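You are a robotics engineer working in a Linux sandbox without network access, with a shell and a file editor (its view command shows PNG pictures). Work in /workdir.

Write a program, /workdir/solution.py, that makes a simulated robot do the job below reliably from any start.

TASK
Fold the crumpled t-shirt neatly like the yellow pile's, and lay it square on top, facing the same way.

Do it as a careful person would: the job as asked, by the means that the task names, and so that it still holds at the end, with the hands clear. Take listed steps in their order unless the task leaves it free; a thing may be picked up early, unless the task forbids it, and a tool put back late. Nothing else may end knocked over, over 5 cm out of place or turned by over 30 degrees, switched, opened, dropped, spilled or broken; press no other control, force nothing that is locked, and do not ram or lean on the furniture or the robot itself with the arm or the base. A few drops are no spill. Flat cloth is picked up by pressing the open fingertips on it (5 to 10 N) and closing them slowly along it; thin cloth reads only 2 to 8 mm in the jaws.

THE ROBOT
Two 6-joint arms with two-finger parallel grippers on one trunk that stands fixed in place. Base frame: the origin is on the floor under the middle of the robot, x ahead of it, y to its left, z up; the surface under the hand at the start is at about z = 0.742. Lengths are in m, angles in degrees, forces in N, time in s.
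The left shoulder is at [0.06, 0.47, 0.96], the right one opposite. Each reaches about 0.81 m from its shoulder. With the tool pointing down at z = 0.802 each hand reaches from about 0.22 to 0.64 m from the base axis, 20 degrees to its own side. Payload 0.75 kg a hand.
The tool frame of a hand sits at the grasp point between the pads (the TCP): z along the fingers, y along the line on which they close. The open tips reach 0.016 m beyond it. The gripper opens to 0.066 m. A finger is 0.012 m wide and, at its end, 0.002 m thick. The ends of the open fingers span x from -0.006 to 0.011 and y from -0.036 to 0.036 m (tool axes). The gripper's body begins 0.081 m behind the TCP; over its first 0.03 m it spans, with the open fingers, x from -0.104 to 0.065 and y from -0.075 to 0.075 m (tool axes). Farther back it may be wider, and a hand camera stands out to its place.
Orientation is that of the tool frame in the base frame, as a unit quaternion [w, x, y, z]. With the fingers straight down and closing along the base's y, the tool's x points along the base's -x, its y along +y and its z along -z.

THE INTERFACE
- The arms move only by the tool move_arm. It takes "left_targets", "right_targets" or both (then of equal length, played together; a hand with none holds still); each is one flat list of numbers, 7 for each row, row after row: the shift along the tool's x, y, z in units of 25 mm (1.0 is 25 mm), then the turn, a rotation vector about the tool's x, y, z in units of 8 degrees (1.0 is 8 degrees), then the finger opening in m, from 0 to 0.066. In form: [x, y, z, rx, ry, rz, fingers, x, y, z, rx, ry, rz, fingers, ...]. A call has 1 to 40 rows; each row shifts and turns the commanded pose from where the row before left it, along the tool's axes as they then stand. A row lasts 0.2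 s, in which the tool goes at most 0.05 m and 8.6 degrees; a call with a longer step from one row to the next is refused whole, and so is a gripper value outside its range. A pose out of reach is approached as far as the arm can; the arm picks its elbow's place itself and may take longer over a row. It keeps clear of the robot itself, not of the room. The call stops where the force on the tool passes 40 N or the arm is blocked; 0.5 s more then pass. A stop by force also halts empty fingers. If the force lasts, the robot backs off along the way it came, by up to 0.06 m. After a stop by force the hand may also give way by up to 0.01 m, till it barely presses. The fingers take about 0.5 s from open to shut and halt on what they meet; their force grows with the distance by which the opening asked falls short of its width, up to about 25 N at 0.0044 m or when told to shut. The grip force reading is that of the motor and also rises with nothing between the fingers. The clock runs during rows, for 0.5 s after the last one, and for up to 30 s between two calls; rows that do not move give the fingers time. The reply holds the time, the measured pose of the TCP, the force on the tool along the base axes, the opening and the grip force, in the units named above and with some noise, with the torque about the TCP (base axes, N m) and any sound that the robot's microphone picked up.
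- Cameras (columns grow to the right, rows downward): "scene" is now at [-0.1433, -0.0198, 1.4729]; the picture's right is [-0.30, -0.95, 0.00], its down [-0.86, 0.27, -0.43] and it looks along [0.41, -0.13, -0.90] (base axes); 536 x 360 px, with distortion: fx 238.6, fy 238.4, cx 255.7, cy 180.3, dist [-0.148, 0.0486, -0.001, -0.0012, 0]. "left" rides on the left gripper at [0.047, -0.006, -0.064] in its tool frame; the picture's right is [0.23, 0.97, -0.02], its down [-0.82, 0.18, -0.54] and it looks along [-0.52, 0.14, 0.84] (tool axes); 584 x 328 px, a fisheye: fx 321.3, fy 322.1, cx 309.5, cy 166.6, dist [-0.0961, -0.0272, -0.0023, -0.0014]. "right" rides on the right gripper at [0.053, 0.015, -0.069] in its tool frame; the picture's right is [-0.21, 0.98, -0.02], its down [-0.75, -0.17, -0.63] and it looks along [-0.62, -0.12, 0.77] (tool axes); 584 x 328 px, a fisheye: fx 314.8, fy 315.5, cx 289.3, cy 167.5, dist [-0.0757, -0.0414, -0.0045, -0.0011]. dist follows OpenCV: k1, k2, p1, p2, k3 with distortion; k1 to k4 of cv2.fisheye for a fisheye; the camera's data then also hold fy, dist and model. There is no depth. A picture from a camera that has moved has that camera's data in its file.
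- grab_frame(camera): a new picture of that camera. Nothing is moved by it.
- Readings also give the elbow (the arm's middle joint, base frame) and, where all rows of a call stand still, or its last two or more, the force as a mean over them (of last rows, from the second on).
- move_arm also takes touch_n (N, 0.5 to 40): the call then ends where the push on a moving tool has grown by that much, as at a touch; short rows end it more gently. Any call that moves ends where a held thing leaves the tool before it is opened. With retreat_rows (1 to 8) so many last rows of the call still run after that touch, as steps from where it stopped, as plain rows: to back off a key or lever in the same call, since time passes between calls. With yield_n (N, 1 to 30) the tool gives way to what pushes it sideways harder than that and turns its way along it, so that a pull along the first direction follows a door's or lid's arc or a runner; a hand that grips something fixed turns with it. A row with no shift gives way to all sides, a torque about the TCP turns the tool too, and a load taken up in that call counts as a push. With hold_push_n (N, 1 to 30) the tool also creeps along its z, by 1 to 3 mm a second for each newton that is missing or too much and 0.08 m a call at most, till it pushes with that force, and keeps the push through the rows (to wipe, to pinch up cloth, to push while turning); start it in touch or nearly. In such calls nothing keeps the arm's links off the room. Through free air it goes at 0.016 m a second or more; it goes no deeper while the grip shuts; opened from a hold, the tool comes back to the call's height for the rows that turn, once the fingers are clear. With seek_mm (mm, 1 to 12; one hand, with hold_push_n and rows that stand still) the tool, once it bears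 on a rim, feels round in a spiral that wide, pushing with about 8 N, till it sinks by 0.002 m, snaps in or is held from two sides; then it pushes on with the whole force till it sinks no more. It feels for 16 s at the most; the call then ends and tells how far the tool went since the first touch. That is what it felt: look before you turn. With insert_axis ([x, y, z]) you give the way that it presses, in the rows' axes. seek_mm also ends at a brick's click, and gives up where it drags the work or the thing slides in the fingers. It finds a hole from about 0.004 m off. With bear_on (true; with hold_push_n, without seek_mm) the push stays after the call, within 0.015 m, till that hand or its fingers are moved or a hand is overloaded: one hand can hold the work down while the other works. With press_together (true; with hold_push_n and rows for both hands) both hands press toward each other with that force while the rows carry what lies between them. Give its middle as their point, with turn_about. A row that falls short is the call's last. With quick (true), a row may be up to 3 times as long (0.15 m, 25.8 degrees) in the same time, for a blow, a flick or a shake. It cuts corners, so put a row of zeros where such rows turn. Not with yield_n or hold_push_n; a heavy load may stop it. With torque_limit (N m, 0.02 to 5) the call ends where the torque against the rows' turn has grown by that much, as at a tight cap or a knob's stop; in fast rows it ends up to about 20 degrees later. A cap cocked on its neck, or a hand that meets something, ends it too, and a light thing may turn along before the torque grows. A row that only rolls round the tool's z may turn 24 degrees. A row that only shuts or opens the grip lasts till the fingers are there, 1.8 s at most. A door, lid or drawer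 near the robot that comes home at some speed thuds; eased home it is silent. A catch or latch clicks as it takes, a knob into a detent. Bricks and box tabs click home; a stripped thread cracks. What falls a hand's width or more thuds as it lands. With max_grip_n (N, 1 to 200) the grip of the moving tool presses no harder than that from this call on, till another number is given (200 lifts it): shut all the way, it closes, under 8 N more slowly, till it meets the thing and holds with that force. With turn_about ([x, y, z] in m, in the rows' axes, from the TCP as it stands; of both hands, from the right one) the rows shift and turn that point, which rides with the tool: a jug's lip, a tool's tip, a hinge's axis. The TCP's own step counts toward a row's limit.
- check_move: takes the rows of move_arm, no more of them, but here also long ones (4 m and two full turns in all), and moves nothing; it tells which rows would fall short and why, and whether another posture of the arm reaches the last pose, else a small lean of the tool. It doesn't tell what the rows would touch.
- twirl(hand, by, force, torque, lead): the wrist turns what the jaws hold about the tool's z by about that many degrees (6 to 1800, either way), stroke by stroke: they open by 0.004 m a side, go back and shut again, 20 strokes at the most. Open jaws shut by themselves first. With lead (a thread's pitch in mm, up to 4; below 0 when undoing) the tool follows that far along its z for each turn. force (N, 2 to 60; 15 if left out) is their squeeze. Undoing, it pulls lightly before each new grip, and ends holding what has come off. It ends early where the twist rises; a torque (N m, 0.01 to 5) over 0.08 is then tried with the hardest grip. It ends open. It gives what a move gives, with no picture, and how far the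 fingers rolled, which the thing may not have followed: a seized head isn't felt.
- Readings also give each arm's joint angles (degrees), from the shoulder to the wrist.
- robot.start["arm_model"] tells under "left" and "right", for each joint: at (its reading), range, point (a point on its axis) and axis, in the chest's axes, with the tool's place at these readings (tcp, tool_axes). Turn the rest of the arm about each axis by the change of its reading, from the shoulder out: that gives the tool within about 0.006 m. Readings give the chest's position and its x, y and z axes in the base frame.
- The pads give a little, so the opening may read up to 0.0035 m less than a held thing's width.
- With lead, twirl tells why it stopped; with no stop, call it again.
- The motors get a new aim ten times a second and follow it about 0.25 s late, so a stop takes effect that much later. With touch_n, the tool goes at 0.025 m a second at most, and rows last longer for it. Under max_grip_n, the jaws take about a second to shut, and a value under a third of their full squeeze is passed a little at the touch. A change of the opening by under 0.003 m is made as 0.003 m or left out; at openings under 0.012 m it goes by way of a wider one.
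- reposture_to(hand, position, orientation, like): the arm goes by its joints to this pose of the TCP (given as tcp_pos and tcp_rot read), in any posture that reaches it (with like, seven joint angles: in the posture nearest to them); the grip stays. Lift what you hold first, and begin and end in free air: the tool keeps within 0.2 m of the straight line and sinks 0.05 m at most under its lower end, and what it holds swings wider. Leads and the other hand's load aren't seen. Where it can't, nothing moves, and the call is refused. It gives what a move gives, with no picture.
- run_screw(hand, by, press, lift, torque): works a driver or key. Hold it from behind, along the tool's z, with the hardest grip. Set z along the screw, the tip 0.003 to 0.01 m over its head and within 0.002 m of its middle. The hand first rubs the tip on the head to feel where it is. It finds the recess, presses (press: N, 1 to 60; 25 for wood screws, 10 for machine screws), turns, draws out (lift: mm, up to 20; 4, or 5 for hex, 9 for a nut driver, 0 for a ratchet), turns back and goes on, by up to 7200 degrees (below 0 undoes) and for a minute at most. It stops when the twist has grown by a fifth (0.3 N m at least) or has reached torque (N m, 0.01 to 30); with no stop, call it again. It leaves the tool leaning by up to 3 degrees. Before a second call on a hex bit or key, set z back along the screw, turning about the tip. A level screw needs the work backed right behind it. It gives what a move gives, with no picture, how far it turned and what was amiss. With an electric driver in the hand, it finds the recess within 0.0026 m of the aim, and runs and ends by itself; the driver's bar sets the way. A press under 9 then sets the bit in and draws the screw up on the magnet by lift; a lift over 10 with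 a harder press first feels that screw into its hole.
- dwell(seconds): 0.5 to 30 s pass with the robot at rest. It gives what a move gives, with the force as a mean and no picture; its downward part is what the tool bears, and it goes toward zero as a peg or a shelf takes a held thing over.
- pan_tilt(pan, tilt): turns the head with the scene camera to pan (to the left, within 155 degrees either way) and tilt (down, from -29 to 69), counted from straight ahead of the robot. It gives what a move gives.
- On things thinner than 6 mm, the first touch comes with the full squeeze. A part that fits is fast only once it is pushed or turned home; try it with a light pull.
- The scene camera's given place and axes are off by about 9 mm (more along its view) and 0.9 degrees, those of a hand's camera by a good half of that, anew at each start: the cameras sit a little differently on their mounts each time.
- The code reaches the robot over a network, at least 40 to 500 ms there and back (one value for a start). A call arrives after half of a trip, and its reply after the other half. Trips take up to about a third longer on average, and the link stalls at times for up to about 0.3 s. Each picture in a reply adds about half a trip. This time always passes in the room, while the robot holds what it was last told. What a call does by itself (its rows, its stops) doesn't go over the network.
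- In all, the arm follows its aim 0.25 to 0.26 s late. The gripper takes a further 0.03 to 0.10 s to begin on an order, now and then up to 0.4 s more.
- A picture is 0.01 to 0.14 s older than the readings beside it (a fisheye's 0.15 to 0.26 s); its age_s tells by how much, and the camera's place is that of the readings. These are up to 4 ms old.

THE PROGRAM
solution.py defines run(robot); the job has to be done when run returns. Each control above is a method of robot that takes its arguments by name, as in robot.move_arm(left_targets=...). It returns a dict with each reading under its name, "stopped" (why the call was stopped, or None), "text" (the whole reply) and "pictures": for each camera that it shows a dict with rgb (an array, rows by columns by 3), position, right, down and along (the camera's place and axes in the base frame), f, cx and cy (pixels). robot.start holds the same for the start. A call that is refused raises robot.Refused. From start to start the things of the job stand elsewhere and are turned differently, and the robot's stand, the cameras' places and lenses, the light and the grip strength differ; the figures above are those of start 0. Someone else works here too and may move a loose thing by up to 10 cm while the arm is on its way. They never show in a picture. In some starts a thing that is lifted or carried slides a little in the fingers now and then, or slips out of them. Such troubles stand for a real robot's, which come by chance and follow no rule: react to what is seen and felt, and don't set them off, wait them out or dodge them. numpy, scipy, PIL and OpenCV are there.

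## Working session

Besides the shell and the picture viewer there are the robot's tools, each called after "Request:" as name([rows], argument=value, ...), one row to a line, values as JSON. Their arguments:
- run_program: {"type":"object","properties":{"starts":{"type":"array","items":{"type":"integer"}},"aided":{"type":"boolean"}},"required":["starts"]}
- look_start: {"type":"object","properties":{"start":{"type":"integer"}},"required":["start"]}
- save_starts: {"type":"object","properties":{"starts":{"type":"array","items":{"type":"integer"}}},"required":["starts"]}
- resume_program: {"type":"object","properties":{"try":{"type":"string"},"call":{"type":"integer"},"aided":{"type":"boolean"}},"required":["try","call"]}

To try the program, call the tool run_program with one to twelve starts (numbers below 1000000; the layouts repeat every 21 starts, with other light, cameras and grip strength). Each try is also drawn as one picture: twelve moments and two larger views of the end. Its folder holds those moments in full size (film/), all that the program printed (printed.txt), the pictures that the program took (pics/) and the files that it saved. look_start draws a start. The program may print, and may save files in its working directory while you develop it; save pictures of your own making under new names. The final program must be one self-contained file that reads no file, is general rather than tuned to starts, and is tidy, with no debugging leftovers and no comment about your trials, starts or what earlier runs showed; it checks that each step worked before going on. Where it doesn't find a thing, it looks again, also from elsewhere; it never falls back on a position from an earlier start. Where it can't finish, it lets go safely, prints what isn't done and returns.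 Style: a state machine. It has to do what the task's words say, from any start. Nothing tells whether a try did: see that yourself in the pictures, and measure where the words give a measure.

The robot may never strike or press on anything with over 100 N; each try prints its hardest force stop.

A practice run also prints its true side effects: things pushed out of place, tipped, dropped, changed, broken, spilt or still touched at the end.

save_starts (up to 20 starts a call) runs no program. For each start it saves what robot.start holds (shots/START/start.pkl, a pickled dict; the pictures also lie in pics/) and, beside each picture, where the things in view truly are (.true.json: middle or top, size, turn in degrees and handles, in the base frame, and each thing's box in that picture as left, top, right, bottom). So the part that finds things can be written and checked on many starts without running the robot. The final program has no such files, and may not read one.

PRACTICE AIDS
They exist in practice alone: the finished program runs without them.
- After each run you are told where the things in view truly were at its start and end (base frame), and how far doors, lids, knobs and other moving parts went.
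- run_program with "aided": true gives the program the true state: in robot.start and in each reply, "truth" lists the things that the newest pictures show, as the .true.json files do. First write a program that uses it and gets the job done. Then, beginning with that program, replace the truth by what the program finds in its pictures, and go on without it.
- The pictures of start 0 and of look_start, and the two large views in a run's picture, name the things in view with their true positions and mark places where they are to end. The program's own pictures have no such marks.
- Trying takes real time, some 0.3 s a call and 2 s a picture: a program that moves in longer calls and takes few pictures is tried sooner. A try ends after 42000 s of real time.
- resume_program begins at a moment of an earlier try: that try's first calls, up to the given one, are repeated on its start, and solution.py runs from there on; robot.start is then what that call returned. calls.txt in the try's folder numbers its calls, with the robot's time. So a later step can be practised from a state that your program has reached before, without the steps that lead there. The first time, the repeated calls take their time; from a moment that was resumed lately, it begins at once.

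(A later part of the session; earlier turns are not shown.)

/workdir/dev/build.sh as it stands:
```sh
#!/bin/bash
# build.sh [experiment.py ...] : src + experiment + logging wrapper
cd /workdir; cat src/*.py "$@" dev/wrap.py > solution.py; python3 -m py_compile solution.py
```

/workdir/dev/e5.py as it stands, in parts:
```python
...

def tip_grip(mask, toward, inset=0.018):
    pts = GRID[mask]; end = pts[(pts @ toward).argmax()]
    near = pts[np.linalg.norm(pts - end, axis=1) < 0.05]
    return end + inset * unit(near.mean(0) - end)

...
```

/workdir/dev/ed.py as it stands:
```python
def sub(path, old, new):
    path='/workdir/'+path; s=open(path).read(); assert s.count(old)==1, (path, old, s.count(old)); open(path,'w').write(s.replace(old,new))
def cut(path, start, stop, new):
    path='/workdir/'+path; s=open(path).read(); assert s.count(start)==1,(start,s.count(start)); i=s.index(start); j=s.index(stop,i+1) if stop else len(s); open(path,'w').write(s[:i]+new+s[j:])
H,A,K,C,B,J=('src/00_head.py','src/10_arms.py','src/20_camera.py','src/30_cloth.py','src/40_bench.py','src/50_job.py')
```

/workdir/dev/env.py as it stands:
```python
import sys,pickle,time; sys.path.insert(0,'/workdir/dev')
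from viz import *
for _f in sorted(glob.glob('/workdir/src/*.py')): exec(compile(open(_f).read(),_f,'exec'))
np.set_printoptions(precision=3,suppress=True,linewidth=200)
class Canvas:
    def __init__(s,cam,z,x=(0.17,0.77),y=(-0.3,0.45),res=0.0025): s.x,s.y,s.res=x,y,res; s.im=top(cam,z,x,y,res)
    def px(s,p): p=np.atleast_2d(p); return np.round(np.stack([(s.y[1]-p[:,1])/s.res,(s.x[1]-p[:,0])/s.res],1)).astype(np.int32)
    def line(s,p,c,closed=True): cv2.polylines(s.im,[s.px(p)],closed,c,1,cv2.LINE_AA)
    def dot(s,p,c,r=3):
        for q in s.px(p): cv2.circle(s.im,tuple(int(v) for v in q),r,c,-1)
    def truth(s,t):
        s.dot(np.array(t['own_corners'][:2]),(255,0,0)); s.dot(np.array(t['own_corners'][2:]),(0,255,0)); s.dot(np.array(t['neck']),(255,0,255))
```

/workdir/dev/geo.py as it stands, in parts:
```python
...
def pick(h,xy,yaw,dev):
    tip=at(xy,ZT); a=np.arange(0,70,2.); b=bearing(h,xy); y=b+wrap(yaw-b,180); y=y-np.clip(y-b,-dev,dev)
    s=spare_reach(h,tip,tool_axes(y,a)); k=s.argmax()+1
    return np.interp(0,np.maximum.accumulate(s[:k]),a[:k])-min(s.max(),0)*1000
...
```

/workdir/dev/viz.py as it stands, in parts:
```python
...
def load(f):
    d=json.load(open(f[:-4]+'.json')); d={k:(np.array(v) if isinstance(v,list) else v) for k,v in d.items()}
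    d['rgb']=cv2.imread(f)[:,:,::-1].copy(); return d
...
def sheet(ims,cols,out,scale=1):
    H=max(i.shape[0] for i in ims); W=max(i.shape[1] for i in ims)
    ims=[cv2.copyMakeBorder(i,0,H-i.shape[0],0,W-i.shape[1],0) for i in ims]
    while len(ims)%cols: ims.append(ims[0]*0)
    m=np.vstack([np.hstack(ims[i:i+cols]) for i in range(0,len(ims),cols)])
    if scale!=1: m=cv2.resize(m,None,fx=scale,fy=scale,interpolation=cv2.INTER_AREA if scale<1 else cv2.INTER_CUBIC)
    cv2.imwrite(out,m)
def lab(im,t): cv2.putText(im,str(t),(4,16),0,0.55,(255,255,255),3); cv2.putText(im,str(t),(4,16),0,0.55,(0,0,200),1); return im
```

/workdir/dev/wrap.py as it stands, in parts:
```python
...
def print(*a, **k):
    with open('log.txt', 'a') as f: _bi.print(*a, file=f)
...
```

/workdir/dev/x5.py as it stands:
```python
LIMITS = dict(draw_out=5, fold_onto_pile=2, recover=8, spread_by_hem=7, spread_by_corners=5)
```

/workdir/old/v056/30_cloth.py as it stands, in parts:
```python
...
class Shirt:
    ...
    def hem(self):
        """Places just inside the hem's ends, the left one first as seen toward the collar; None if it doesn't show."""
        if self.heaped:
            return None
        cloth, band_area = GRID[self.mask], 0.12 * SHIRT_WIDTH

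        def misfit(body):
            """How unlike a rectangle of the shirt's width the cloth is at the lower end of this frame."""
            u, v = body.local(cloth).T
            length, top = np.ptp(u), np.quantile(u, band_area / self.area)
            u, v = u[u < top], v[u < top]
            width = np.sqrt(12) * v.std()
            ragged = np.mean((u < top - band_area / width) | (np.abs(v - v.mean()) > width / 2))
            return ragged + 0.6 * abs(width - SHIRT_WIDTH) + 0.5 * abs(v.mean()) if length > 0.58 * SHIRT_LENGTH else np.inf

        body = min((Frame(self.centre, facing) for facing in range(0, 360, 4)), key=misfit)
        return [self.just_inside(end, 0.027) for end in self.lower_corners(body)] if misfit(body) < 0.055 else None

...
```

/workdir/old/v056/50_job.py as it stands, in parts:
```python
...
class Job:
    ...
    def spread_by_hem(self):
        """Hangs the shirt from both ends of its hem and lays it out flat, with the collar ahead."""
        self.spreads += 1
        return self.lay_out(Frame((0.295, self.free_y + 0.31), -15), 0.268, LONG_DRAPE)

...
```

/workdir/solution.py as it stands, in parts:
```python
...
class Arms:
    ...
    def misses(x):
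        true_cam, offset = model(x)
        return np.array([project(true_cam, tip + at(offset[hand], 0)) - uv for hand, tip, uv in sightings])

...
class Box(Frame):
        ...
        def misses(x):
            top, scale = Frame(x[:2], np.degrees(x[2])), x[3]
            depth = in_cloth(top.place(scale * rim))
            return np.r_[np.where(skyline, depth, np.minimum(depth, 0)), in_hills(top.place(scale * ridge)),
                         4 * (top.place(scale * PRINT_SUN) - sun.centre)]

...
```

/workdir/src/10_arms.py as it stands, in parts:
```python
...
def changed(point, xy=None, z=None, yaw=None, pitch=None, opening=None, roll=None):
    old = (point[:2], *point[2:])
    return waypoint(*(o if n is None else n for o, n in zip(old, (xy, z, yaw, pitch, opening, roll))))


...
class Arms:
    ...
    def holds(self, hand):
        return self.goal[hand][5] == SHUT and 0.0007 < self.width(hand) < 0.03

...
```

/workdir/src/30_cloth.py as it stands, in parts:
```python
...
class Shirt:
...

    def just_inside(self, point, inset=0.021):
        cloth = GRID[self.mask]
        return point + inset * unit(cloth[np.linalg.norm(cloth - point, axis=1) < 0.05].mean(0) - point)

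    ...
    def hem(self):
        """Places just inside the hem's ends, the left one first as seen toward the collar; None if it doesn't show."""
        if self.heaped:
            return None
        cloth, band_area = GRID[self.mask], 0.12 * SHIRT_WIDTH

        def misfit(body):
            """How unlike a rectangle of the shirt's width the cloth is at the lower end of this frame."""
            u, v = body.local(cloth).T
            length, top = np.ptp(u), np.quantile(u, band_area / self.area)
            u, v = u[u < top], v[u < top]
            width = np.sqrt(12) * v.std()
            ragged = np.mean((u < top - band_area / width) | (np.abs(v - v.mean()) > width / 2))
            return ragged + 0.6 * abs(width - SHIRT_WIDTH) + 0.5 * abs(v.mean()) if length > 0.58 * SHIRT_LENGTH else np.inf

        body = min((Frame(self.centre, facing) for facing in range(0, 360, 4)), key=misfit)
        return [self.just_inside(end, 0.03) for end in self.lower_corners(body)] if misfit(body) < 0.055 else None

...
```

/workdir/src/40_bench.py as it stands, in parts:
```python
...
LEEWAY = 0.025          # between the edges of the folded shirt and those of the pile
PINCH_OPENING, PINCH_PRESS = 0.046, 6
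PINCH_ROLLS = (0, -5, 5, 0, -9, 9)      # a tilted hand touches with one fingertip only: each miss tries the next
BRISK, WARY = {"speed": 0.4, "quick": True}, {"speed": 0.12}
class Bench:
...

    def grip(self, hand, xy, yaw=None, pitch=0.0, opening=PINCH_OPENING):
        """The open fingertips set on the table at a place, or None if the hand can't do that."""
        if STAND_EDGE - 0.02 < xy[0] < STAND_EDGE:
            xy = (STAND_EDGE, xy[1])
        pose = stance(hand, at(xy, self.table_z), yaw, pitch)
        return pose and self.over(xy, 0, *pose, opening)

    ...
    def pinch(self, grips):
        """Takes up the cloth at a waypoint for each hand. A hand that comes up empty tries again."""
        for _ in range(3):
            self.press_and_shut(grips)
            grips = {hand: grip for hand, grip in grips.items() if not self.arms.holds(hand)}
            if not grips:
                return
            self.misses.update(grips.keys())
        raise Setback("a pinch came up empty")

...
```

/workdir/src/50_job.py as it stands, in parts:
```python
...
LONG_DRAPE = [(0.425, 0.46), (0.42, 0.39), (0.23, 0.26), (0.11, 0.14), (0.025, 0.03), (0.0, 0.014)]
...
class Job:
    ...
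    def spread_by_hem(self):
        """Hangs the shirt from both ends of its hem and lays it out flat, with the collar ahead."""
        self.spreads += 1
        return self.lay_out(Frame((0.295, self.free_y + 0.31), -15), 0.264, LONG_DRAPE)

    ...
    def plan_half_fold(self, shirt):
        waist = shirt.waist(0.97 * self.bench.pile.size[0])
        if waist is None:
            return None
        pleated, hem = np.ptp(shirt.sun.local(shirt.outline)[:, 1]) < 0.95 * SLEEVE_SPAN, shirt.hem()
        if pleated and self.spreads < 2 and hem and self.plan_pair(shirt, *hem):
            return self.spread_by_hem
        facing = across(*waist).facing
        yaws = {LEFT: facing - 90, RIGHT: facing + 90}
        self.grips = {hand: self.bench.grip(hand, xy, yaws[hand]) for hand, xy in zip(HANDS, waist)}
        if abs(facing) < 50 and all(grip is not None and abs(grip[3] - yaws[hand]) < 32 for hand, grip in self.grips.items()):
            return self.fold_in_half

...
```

View /workdir/m1.png

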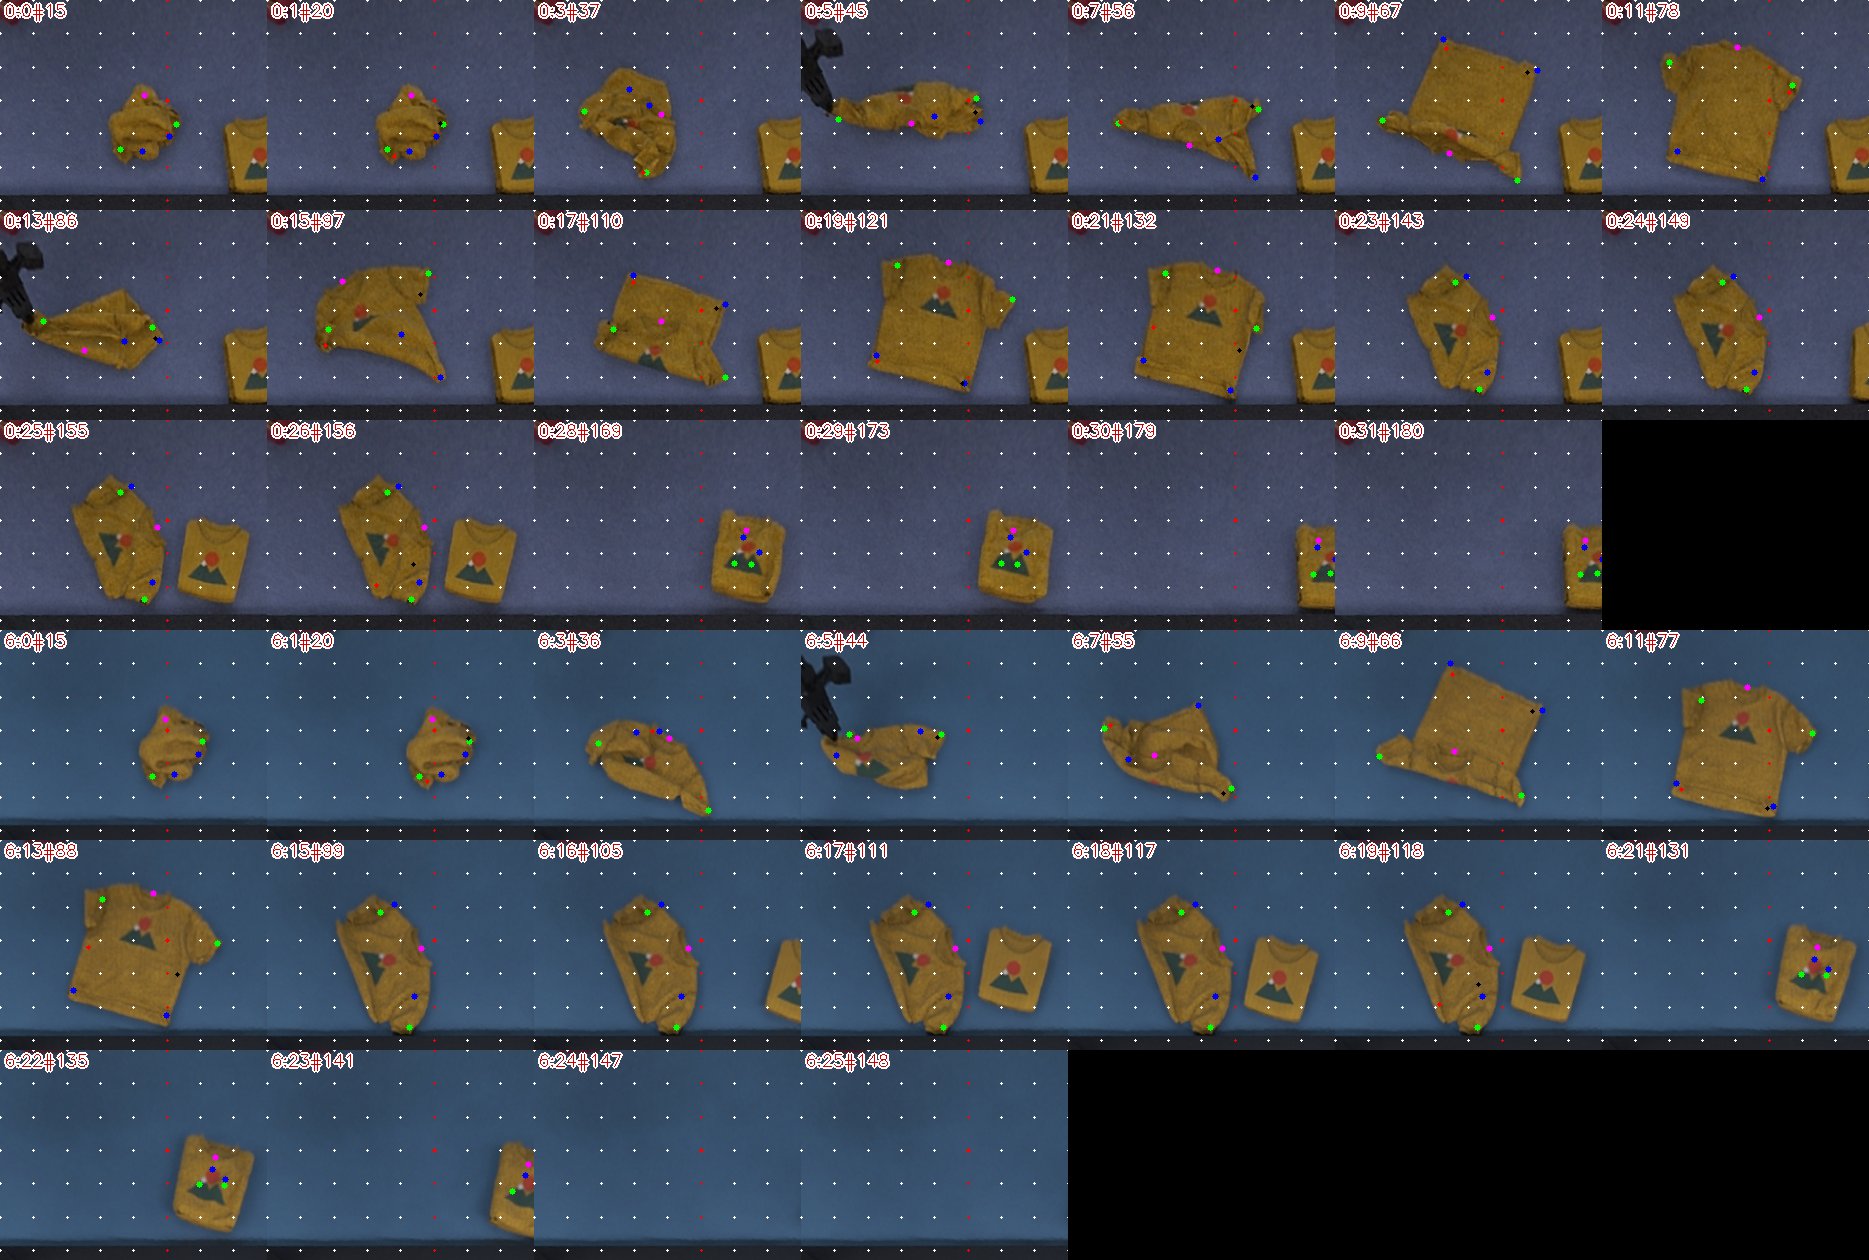

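```bash
cd /workdir && cat > dev/pick.py <<'E'
# pick.py RUN:START:EV ... : larger top views
import sys; sys.path.insert(0,'/workdir/dev')
from env import *
ims=[]
for a in sys.argv[1:]:
    run,s,i=a.split(':'); ev=pickle.load(open(f'runs/{run}_start{s}/ev.pkl','rb')); i=int(i); e=ev[i]
    cv=Canvas(e['cam'],e['zt']+0.005,x=(0.17,0.76),y=(-0.17,0.48),res=0.0015); lab(cv.im,a); ims.append(cv.im)
    if i+1<len(ev) and ev[i+1]['kind']=='pinch':
        for h,g in ev[i+1]['grips'].items(): cv.dot(g[0],(0,0,255),2)
sheet(ims,int(os.environ.get('COLS',4)),'m1.png')
E
python3 dev/pick.py 057:1:3 057:1:5 057:1:7 057:1:9 057:15:3 057:15:5 057:15:7 057:15:9 057:9:5 057:9:7 057:16:5 057:16:7
```

```text
(no output)
```

View /workdir/m1.png

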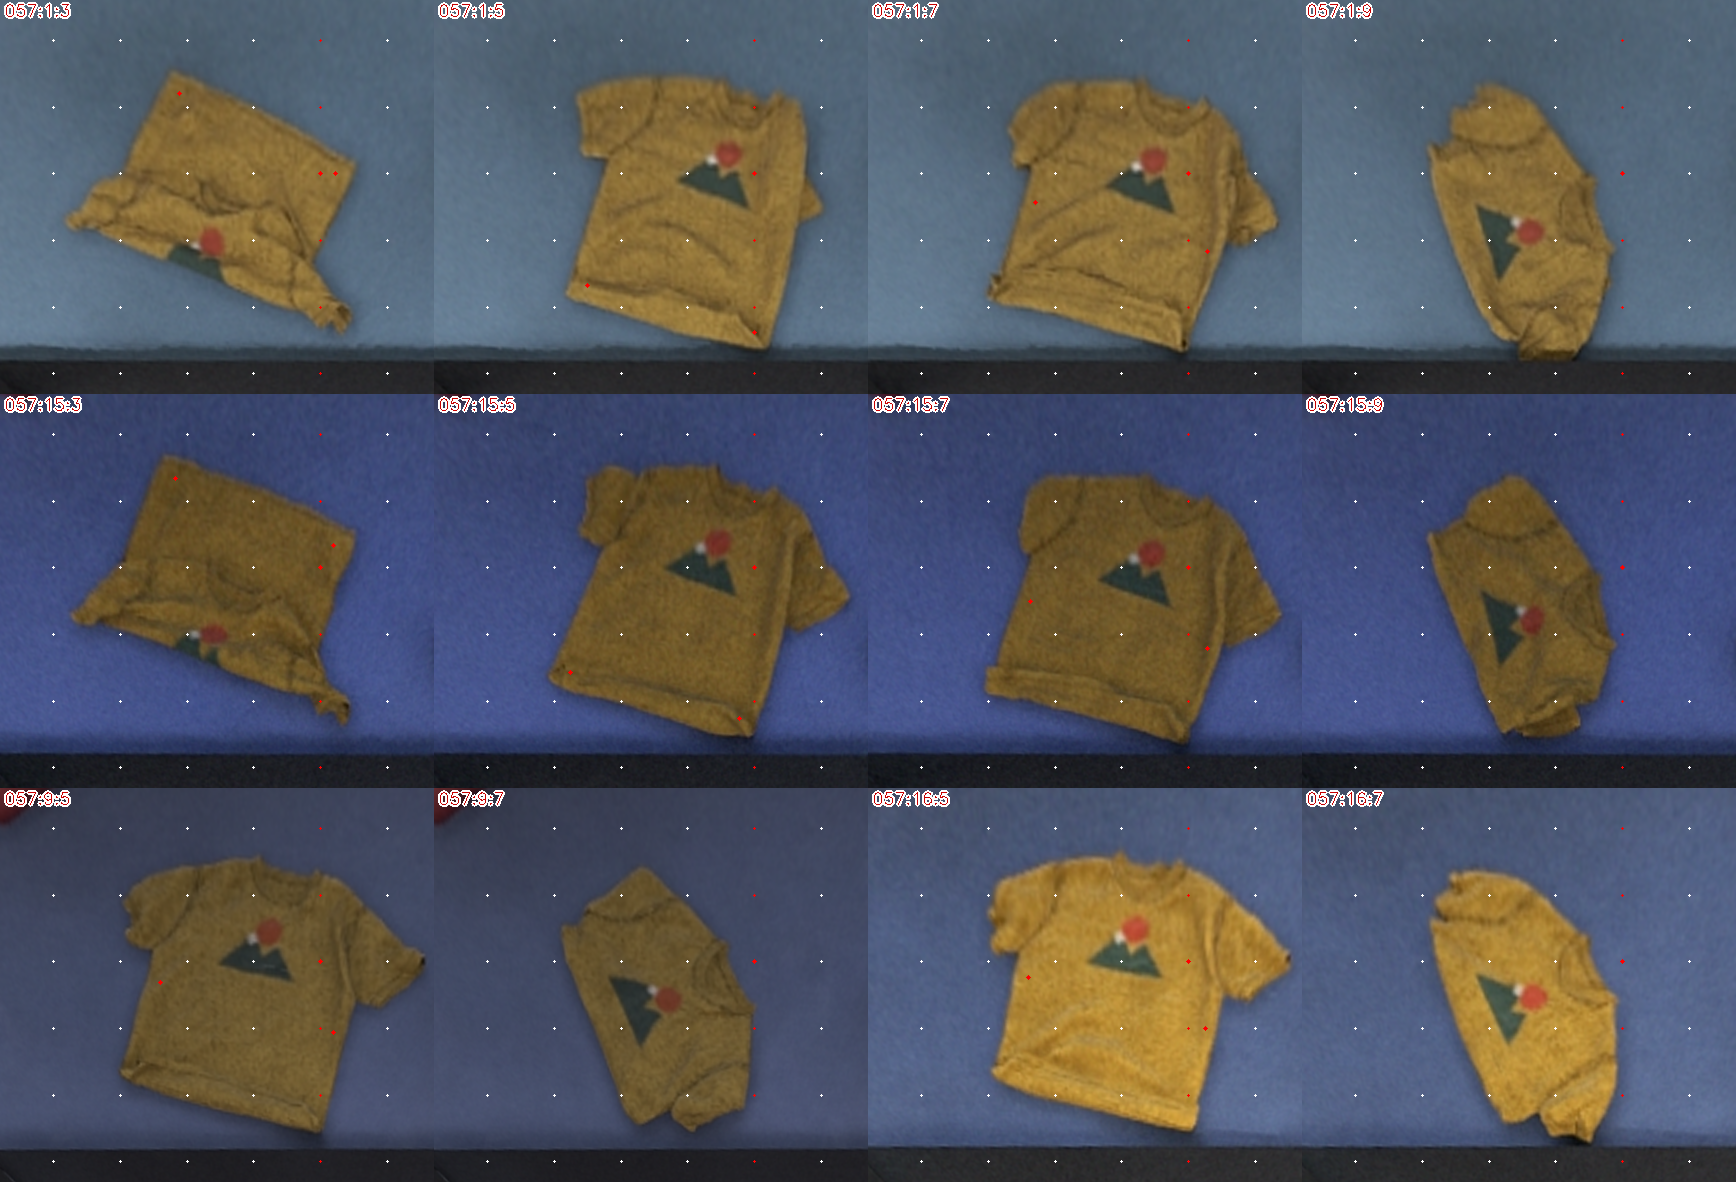

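```bash
cd /workdir && cp -r src old/v057 && python3 - <<'E'
import sys; sys.path.insert(0,'dev')
from ed import *
sub(B,"pitch=0.0, opening=PINCH_OPENING):","pitch=0.0, opening=NARROW_PINCH):")
sub(B,"PINCH_OPENING, PINCH_PRESS = 0.046, 6\n","NARROW_PINCH, BROAD_PINCH = 0.035, 0.046    # the first takes a corner alone, the second is surer\nPINCH_PRESS = 6\n")
sub(B,"grips = {hand: grip for hand, grip in grips.items() if not self.arms.holds(hand)}",
      "grips = {hand: changed(grip, opening=max(grip[5], BROAD_PINCH)) for hand, grip in grips.items() if not self.arms.holds(hand)}")
sub(C,"self.just_inside(end, 0.03)","self.just_inside(end, 0.027)")
sub(C,"inset=0.021):","inset=0.018):")
sub(J,"-15), 0.264, LONG_DRAPE","-15), 0.268, LONG_DRAPE")
sub(J,"self.bench.grip(hand, xy, yaws[hand]) for","self.bench.grip(hand, xy, yaws[hand], opening=BROAD_PINCH) for")
E
python3 -m pyflakes --version; cat src/*.py > /tmp/final.py; python3 - <<'E'
import ast,re,collections
s=open('/tmp/final.py').read(); t=ast.parse(s)
names=[]
for n in ast.walk(t):
    if isinstance(n,(ast.FunctionDef,ast.ClassDef)): names.append(n.name)
    if isinstance(n,ast.Name) and isinstance(n.ctx,ast.Store): names.append(n.id)
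    if isinstance(n,ast.Attribute) and isinstance(n.ctx,ast.Store): names.append(n.attr)
loads=collections.Counter([n.id for n in ast.walk(t) if isinstance(n,ast.Name) and isinstance(n.ctx,ast.Load)]+[n.attr for n in ast.walk(t) if isinstance(n,ast.Attribute) and isinstance(n.ctx,ast.Load)])
print([n for n in set(names) if not loads[n]]); print(max(map(len,s.split('\n'))), [i+1 for i,l in enumerate(s.split('\n')) if len(l)>132])
E
```

```text
['_']
137 [486, 715, 804]
python3.13: No module named pyflakes
```

```bash
cd /workdir && sed -n '486p;715p;804p' /tmp/final.py && python3 - <<'E'
import sys; sys.path.insert(0,'dev')
from ed import *
sub(B,"            grips = {hand: changed(grip, opening=max(grip[5], BROAD_PINCH)) for hand, grip in grips.items() if not self.arms.holds(hand)}\n            if not grips:\n                return\n            self.misses.update(grips.keys())\n",
 "            empty = [hand for hand in grips if not self.arms.holds(hand)]\n            if not empty:\n                return\n            self.misses.update(empty)\n            grips = {hand: changed(grips[hand], opening=max(grips[hand][5], BROAD_PINCH)) for hand in empty}\n")
E
dev/build.sh dev/x5.py && r=036_1; python3 dev/mock.py $r:0 $r:1 $r:3 $r:5 $r:7 $r:8 $r:9 $r:10 $r:10 $r:10 $r:12 $r:12 $r:13 $r:14 $r:14 | grep -vE "^  " | tail -3
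cat src/*.py > solution.py; python3 -m py_compile solution.py; cp -r src old/v058; md5sum solution.py; ls runs/057_start9 runs/057_start9/pics | head -50; head -c 600 runs/057_start9/calls.txt
```

```text
        fit = least_squares(misses, [*sun.centre, np.radians(sun.facing), 1.0], loss="cauchy", f_scale=0.003, x_scale=[1, 1, 10, 10])
        paths = {hand: [changed(goal[hand], z=max(goal[hand][2], self.table_z + 0.14)), changed(PARKED[hand], opening=goal[hand][5])]
            grips = {hand: changed(grip, opening=max(grip[5], BROAD_PINCH)) for hand, grip in grips.items() if not self.arms.holds(hand)}
DISORDER 0.19 (array([-0.009,  0.002]), 0) []
The shirt lies folded on the pile.

d081a32df12e6683d9c4c88cbc84555d  solution.py
runs/057_start9:
calls.txt
ev.pkl
film
film.png
log.txt
pics
printed.txt
solution.py

runs/057_start9/pics:
000_left.json
000_left.png
000_right.json
000_right.png
000_scene.json
000_scene.png
004_scene.json
004_scene.png
006_scene.json
006_scene.png
008_scene.json
008_scene.png
010_scene.json
010_scene.png
012_scene.json
012_scene.png
014_scene.json
014_scene.png
016_scene.json
016_scene.png
022_scene.json
022_scene.png
041_scene.json
041_scene.png
054_scene.json
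054_scene.png
068_scene.json
068_scene.png
075_scene.json
075_scene.png
082_scene.json
082_scene.png
083_scene.json
083_scene.png
099_scene.json
099_scene.png
104_scene.json
104_scene.png
111_scene.json
1 4.6 s move_arm
2 5.7 s pan_tilt
3 5.8 s grab_frame
4 7.5 s move_arm
5 7.6 s grab_frame
6 9.4 s move_arm
7 9.5 s grab_frame
8 11.1 s move_arm
9 11.1 s grab_frame
10 13.2 s move_arm
11 13.2 s grab_frame
12 15.0 s move_arm
13 15.1 s grab_frame
14 17.1 s move_arm
15 17.3 s grab_frame
16 19.9 s move_arm
17 22.2 s move_arm
18 23.4 s move_arm
19 25.3 s move_arm
20 25.3 s grab_frame
21 27.6 s move_arm
22 28.6 s move_arm
23 29.7 s move_arm
24 36.3 s move_arm
25 37.8 s move_arm
26 41.1 s move_arm
27 42.0 s move_arm
28 42.8 s move_arm
29 43.6 s move_arm
30 44.5 s move_arm
31 45.7 s move_arm
32 49.9 s m
```

Request:
run_program(starts=[213,214,215,216,217,218,220,222,223,224,227,228])

```text
start 213: the program ran to its end; ended at 197 s after 113 calls; force stops 0; side effects: none; picture: runs/058_start213/film.png
truly, at the start (base frame, m): yellow souvenir t-shirt middle [0.492, -0.047, 0.765], its own corners (two of the hem, then the upper outer ends) [[0.428, -0.035, 0.739], [0.464, -0.119, 0.739], [0.496, -0.144, 0.738], [0.441, 0.031, 0.738]], the middle of its top edge [0.593, -0.059, 0.739], 21% lying open; folded yellow t-shirt middle [0.543, -0.426, 0.768], turned -88.0 degrees; folded yellow t-shirt middle [0.555, -0.42, 0.747], turned -90.0 degrees
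truly, at the end (base frame, m): yellow souvenir t-shirt middle [0.524, -0.427, 0.791], its own corners (two of the hem, then the upper outer ends) [[0.609, -0.417, 0.783], [0.605, -0.469, 0.786], [0.53, -0.392, 0.788], [0.57, -0.452, 0.78]], the middle of its top edge [0.641, -0.437, 0.78], 28% lying open; folded yellow t-shirt middle [0.534, -0.429, 0.768], turned -88.0 degrees
The shirt lies folded on the pile.

start 214: the program ran to its end; ended at 201 s after 101 calls; force stops 0; side effects: none; picture: runs/058_start214/film.png
truly, at the start (base frame, m): yellow souvenir t-shirt middle [0.408, -0.01, 0.765], its own corners (two of the hem, then the upper outer ends) [[0.357, 0.03, 0.739], [0.35, -0.061, 0.739], [0.367, -0.098, 0.738], [0.4, 0.082, 0.738]], the middle of its top edge [0.493, -0.068, 0.739], 20% lying open; folded yellow t-shirt middle [0.351, -0.306, 0.768], turned -118.0 degrees; folded yellow t-shirt middle [0.36, -0.302, 0.747], turned -121.0 degrees
truly, at the end (base frame, m): yellow souvenir t-shirt middle [0.33, -0.304, 0.79], its own corners (two of the hem, then the upper outer ends) [[0.425, -0.319, 0.78], [0.379, -0.358, 0.782], [0.355, -0.271, 0.793], [0.351, -0.34, 0.779]], the middle of its top edge [0.43, -0.364, 0.78], 29% lying open; folded yellow t-shirt middle [0.341, -0.308, 0.768], turned -115.0 degrees; folded yellow t-shirt middle [0.347, -0.307, 0.747], turned -116.0 degrees
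The shirt lies folded on the pile.

start 215: the program ran to its end; ended at 179 s after 107 calls; force stops 0; side effects: none; picture: runs/058_start215/film.png
truly, at the start (base frame, m): yellow souvenir t-shirt middle [0.392, -0.124, 0.76], its own corners (two of the hem, then the upper outer ends) [[0.342, -0.083, 0.734], [0.333, -0.174, 0.734], [0.35, -0.211, 0.733], [0.385, -0.031, 0.733]], the middle of its top edge [0.476, -0.182, 0.734], 21% lying open; folded yellow t-shirt middle [0.386, -0.427, 0.763], turned -93.0 degrees; folded yellow t-shirt middle [0.396, -0.427, 0.742], turned -96.0 degrees
truly, at the end (base frame, m): yellow souvenir t-shirt middle [0.367, -0.421, 0.785], its own corners (two of the hem, then the upper outer ends) [[0.468, -0.415, 0.777], [0.442, -0.44, 0.78], [0.365, -0.395, 0.788], [0.383, -0.445, 0.775]], the middle of its top edge [0.478, -0.418, 0.781], 28% lying open; folded yellow t-shirt middle [0.375, -0.427, 0.763], turned -91.0 degrees; folded yellow t-shirt middle [0.388, -0.425, 0.742], turned -90.0 degrees
The shirt lies folded on the pile.

start 216: the program ran to its end; ended at 290 s after 149 calls; force stops 0; side effects: none; picture: runs/058_start216/film.png
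truly, at the start (base frame, m): yellow souvenir t-shirt middle [0.434, -0.015, 0.775], its own corners (two of the hem, then the upper outer ends) [[0.369, -0.023, 0.749], [0.429, -0.092, 0.749], [0.468, -0.106, 0.748], [0.362, 0.044, 0.748]], the middle of its top edge [0.534, 0.004, 0.749], 21% lying open; folded yellow t-shirt middle [0.321, -0.427, 0.778], turned -109.0 degrees; folded yellow t-shirt middle [0.33, -0.426, 0.757], turned -111.0 degrees
truly, at the end (base frame, m): yellow souvenir t-shirt middle [0.316, -0.417, 0.801], its own corners (two of the hem, then the upper outer ends) [[0.371, -0.45, 0.792], [0.376, -0.49, 0.793], [0.348, -0.393, 0.804], [0.345, -0.467, 0.789]], the middle of its top edge [0.428, -0.457, 0.79], 28% lying open; folded yellow t-shirt middle [0.325, -0.425, 0.778], turned -106.0 degrees; folded yellow t-shirt middle [0.335, -0.435, 0.757], turned -105.0 degrees
draw_out: a move fell short (stopped in row 9 (left hand): the held thing left the tool; the commanded pose is now the measured one)
The shirt lies folded on the pile.

start 217: the program ran to its end; ended at 237 s after 119 calls; force stops 0; side effects: none; picture: runs/058_start217/film.png
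truly, at the start (base frame, m): yellow souvenir t-shirt middle [0.469, 0.123, 0.776], its own corners (two of the hem, then the upper outer ends) [[0.408, 0.146, 0.749], [0.429, 0.057, 0.749], [0.457, 0.028, 0.749], [0.432, 0.209, 0.749]], the middle of its top edge [0.567, 0.095, 0.749], 20% lying open; folded yellow t-shirt middle [0.538, -0.312, 0.779], turned -76.0 degrees; folded yellow t-shirt middle [0.548, -0.3, 0.758], turned -78.0 degrees
truly, at the end (base frame, m): yellow souvenir t-shirt middle [0.522, -0.3, 0.8], its own corners (two of the hem, then the upper outer ends) [[0.594, -0.274, 0.793], [0.604, -0.323, 0.797], [0.513, -0.249, 0.798], [0.593, -0.312, 0.791]], the middle of its top edge [0.636, -0.284, 0.791], 28% lying open
The shirt lies folded on the pile.

start 218: the program ran to its end; ended at 186 s after 101 calls; force stops 0; side effects: none; picture: runs/058_start218/film.png
truly, at the start (base frame, m): yellow souvenir t-shirt middle [0.403, 0.071, 0.76], its own corners (two of the hem, then the upper outer ends) [[0.339, 0.062, 0.734], [0.4, -0.006, 0.734], [0.439, -0.019, 0.733], [0.33, 0.129, 0.733]], the middle of its top edge [0.503, 0.092, 0.734], 20% lying open; folded yellow t-shirt middle [0.424, -0.266, 0.763], turned -56.0 degrees; folded yellow t-shirt middle [0.429, -0.261, 0.742], turned -59.0 degrees
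truly, at the end (base frame, m): yellow souvenir t-shirt middle [0.411, -0.277, 0.785], its own corners (two of the hem, then the upper outer ends) [[0.471, -0.238, 0.775], [0.495, -0.288, 0.785], [0.413, -0.247, 0.79], [0.446, -0.284, 0.775]], the middle of its top edge [0.501, -0.208, 0.778], 29% lying open
The shirt lies folded on the pile.

start 220: the program ran to its end; ended at 222 s after 107 calls; force stops 0; side effects: none; picture: runs/058_start220/film.png
truly, at the start (base frame, m): yellow souvenir t-shirt middle [0.372, -0.171, 0.768], its own corners (two of the hem, then the upper outer ends) [[0.306, -0.172, 0.742], [0.359, -0.247, 0.742], [0.396, -0.264, 0.741], [0.306, -0.105, 0.741]], the middle of its top edge [0.473, -0.162, 0.742], 20% lying open; folded yellow t-shirt middle [0.323, -0.483, 0.771], turned -114.0 degrees; folded yellow t-shirt middle [0.333, -0.481, 0.75], turned -117.0 degrees
truly, at the end (base frame, m): yellow souvenir t-shirt middle [0.341, -0.477, 0.793], its own corners (two of the hem, then the upper outer ends) [[0.44, -0.486, 0.783], [0.415, -0.528, 0.79], [0.388, -0.45, 0.791], [0.346, -0.518, 0.783]], the middle of its top edge [0.443, -0.522, 0.789], 28% lying open; folded yellow t-shirt middle [0.347, -0.481, 0.771], turned -113.0 degrees; folded yellow t-shirt middle [0.359, -0.485, 0.75], turned -112.0 degrees
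The shirt lies folded on the pile.

start 222: the program ran to its end; ended at 212 s after 118 calls; force stops 0; side effects: none; picture: runs/058_start222/film.png
truly, at the start (base frame, m): yellow souvenir t-shirt middle [0.426, -0.182, 0.767], its own corners (two of the hem, then the upper outer ends) [[0.369, -0.15, 0.741], [0.377, -0.242, 0.741], [0.4, -0.275, 0.74], [0.402, -0.092, 0.74]], the middle of its top edge [0.518, -0.225, 0.741], 20% lying open; folded yellow t-shirt middle [0.4, -0.508, 0.771], turned -92.0 degrees; folded yellow t-shirt middle [0.412, -0.503, 0.749], turned -94.0 degrees
truly, at the end (base frame, m): yellow souvenir t-shirt middle [0.373, -0.497, 0.791], its own corners (two of the hem, then the upper outer ends) [[0.47, -0.465, 0.782], [0.453, -0.5, 0.783], [0.385, -0.458, 0.791], [0.4, -0.533, 0.782]], the middle of its top edge [0.485, -0.492, 0.784], 29% lying open; folded yellow t-shirt middle [0.393, -0.502, 0.771], turned -90.0 degrees; folded yellow t-shirt middle [0.405, -0.494, 0.749], turned -89.0 degrees
The shirt lies folded on the pile.

start 223: the program ran to its end; ended at 193 s after 113 calls; force stops 0; side effects: none; picture: runs/058_start223/film.png
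truly, at the start (base frame, m): yellow souvenir t-shirt middle [0.305, 0.049, 0.759], its own corners (two of the hem, then the upper outer ends) [[0.244, 0.071, 0.733], [0.266, -0.018, 0.733], [0.295, -0.047, 0.733], [0.267, 0.134, 0.733]], the middle of its top edge [0.404, 0.022, 0.733], 20% lying open; folded yellow t-shirt middle [0.463, -0.258, 0.763], turned -100.0 degrees; folded yellow t-shirt middle [0.473, -0.259, 0.741], turned -102.0 degrees
truly, at the end (base frame, m): yellow souvenir t-shirt middle [0.451, -0.249, 0.785], its own corners (two of the hem, then the upper outer ends) [[0.522, -0.274, 0.775], [0.483, -0.343, 0.778], [0.453, -0.224, 0.787], [0.486, -0.279, 0.774]], the middle of its top edge [0.563, -0.284, 0.775], 29% lying open
The shirt lies folded on the pile.

start 224: the program ran to its end; ended at 191 s after 113 calls; force stops 0; side effects: none; picture: runs/058_start224/film.png
truly, at the start (base frame, m): yellow souvenir t-shirt middle [0.402, -0.078, 0.777], its own corners (two of the hem, then the upper outer ends) [[0.338, -0.066, 0.751], [0.375, -0.15, 0.751], [0.408, -0.174, 0.75], [0.351, 0.0, 0.75]], the middle of its top edge [0.504, -0.089, 0.751], 20% lying open; folded yellow t-shirt middle [0.465, -0.431, 0.78], turned -105.0 degrees; folded yellow t-shirt middle [0.474, -0.432, 0.759], turned -107.0 degrees
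truly, at the end (base frame, m): yellow souvenir t-shirt middle [0.446, -0.433, 0.802], its own corners (two of the hem, then the upper outer ends) [[0.541, -0.434, 0.792], [0.529, -0.469, 0.795], [0.469, -0.393, 0.8], [0.464, -0.473, 0.792]], the middle of its top edge [0.557, -0.46, 0.795], 28% lying open; folded yellow t-shirt middle [0.461, -0.439, 0.78], turned -103.0 degrees; folded yellow t-shirt middle [0.461, -0.444, 0.759], turned -100.0 degrees
The shirt lies folded on the pile.

start 227: the program ran to its end; ended at 197 s after 113 calls; force stops 0; side effects: none; picture: runs/058_start227/film.png
truly, at the start (base frame, m): yellow souvenir t-shirt middle [0.447, -0.15, 0.766], its own corners (two of the hem, then the upper outer ends) [[0.384, -0.133, 0.739], [0.414, -0.22, 0.739], [0.445, -0.247, 0.739], [0.402, -0.069, 0.739]], the middle of its top edge [0.547, -0.17, 0.739], 21% lying open; folded yellow t-shirt middle [0.463, -0.401, 0.769], turned -97.0 degrees; folded yellow t-shirt middle [0.473, -0.4, 0.748], turned -100.0 degrees
truly, at the end (base frame, m): yellow souvenir t-shirt middle [0.457, -0.409, 0.79], its own corners (two of the hem, then the upper outer ends) [[0.535, -0.388, 0.781], [0.535, -0.448, 0.781], [0.479, -0.374, 0.788], [0.501, -0.444, 0.78]], the middle of its top edge [0.575, -0.418, 0.781], 29% lying open; folded yellow t-shirt middle [0.469, -0.411, 0.769], turned -93.0 degrees; folded yellow t-shirt middle [0.465, -0.406, 0.748], turned -87.0 degrees
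The shirt lies folded on the pile.

start 228: the simulator could not run this start; take another
```

```bash
cd /workdir; cat dev/size.py dev/env.py; cat runs/058_start213/pics/016_scene.json; ls runs/058_start213/film shots
```

```text
# size.py RUN : the pile's top and the packet, each redrawn at its own height, with widths and lengths by the same rule
import sys; sys.path.insert(0,'/workdir/dev')
from env import *
res=0.001; ims=[]
def patch(cam,F,z,hu=0.17,hv=0.15):
    u,v=np.meshgrid(np.arange(hu,-hu,-res),np.arange(hv,-hv,-res),indexing='ij'); P=F.place(np.stack([u,v],-1))
    uv=project(cam,np.dstack([P,np.full(u.shape,z)])).astype(np.float32); im=cv2.remap(np.ascontiguousarray(cam['rgb'][...,::-1]),uv[...,0],uv[...,1],cv2.INTER_CUBIC)
    f=cv2.GaussianBlur(im.astype(np.float32),(0,0),1.2); d=f[...,2]-f[...,0]
    a=np.median(d[(abs(v)>0.135)&(abs(u)<0.08)]); b=np.median(d[(abs(v)<0.07)&(u>0.03)&(u<0.06)])
    m=ndimage.binary_fill_holes(d>(a+b)/2); l,n=ndimage.label(m); m=l==l[m.shape[0]//2,m.shape[1]//2]
    im=np.clip(im*(230/np.percentile(im,99)),0,255).astype(np.uint8)
    return im,m,u,v
for run in sys.argv[1:]:
  for d in sorted(glob.glob(f'runs/{run}_start*'),key=lambda d:int(d.split('start')[1])):
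    ev=pickle.load(open(d+'/ev.pkl','rb')); I=[i for i,e in enumerate(ev) if e['kind']=='pic' and 'inspect' in e['who'] and e['memo']['pile_away']]
    if not I: continue
    j=max(i for i in range(I[0]) if ev[i]['kind']=='pic'); P=Box(*ev[I[0]]['pile']); out=d[5:].ljust(13)+f'fit {P.size[1]*1e3:.0f}'
    for i,z in ((j,0.032),(I[0],0.054),(I[-1],0.054)):
        e=ev[i]; im,m,u,v=patch(e['cam'],P,e['zt']+z)
        out+=f' | L {v[m].max()*1e3:4.0f} R {v[m].min()*1e3:4.0f} W {np.ptp(v[m])*1e3:4.0f} far {u[m].max()*1e3:4.0f} near {u[m].min()*1e3:4.0f}'
        if i!=I[0] or len(I)==1: lab(im,d[5:]); ims.append(im)
    print(out)
sheet(ims[:24],6,'m1.png')
import sys,pickle,time; sys.path.insert(0,'/workdir/dev')
from viz import *
for _f in sorted(glob.glob('/workdir/src/*.py')): exec(compile(open(_f).read(),_f,'exec'))
np.set_printoptions(precision=3,suppress=True,linewidth=200)
class Canvas:
    def __init__(s,cam,z,x=(0.17,0.77),y=(-0.3,0.45),res=0.0025): s.x,s.y,s.res=x,y,res; s.im=top(cam,z,x,y,res)
    def px(s,p): p=np.atleast_2d(p); return np.round(np.stack([(s.y[1]-p[:,1])/s.res,(s.x[1]-p[:,0])/s.res],1)).astype(np.int32)
    def line(s,p,c,closed=True): cv2.polylines(s.im,[s.px(p)],closed,c,1,cv2.LINE_AA)
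    def dot(s,p,c,r=3):
        for q in s.px(p): cv2.circle(s.im,tuple(int(v) for v in q),r,c,-1)
    def truth(s,t):
        s.dot(np.array(t['own_corners'][:2]),(255,0,0)); s.dot(np.array(t['own_corners'][2:]),(0,255,0)); s.dot(np.array(t['neck']),(255,0,255))
{"position": [-0.1221, -0.0073, 1.4924], "right": [-0.0859, -0.9963, 0.0], "down": [-0.7627, 0.0658, -0.6434], "along": [0.641, -0.0553, -0.7656], "f": 319.1, "cx": 254.8, "cy": 185.2, "fy": 318.9, "dist": [-0.1498, 0.0289, 0.0002, -0.0019, 0], "model": "radial", "age_s": 0.038}runs/058_start213/film:
00_0s.png
01_10s.png
02_16s.png
03_33s.png
04_54s.png
05_77s.png
06_100s.png
07_119s.png
08_140s.png
09_167s.png
10_187s.png
11_197s.png

shots:
0
1
10
102
103
104
107
11
111
115
119
12
13
14
15
16
17
18
19
2
20
21
22
23
24
25
3
32
33
36
4
41
42
44
5
53
54
57
6
62
7
8
9
```

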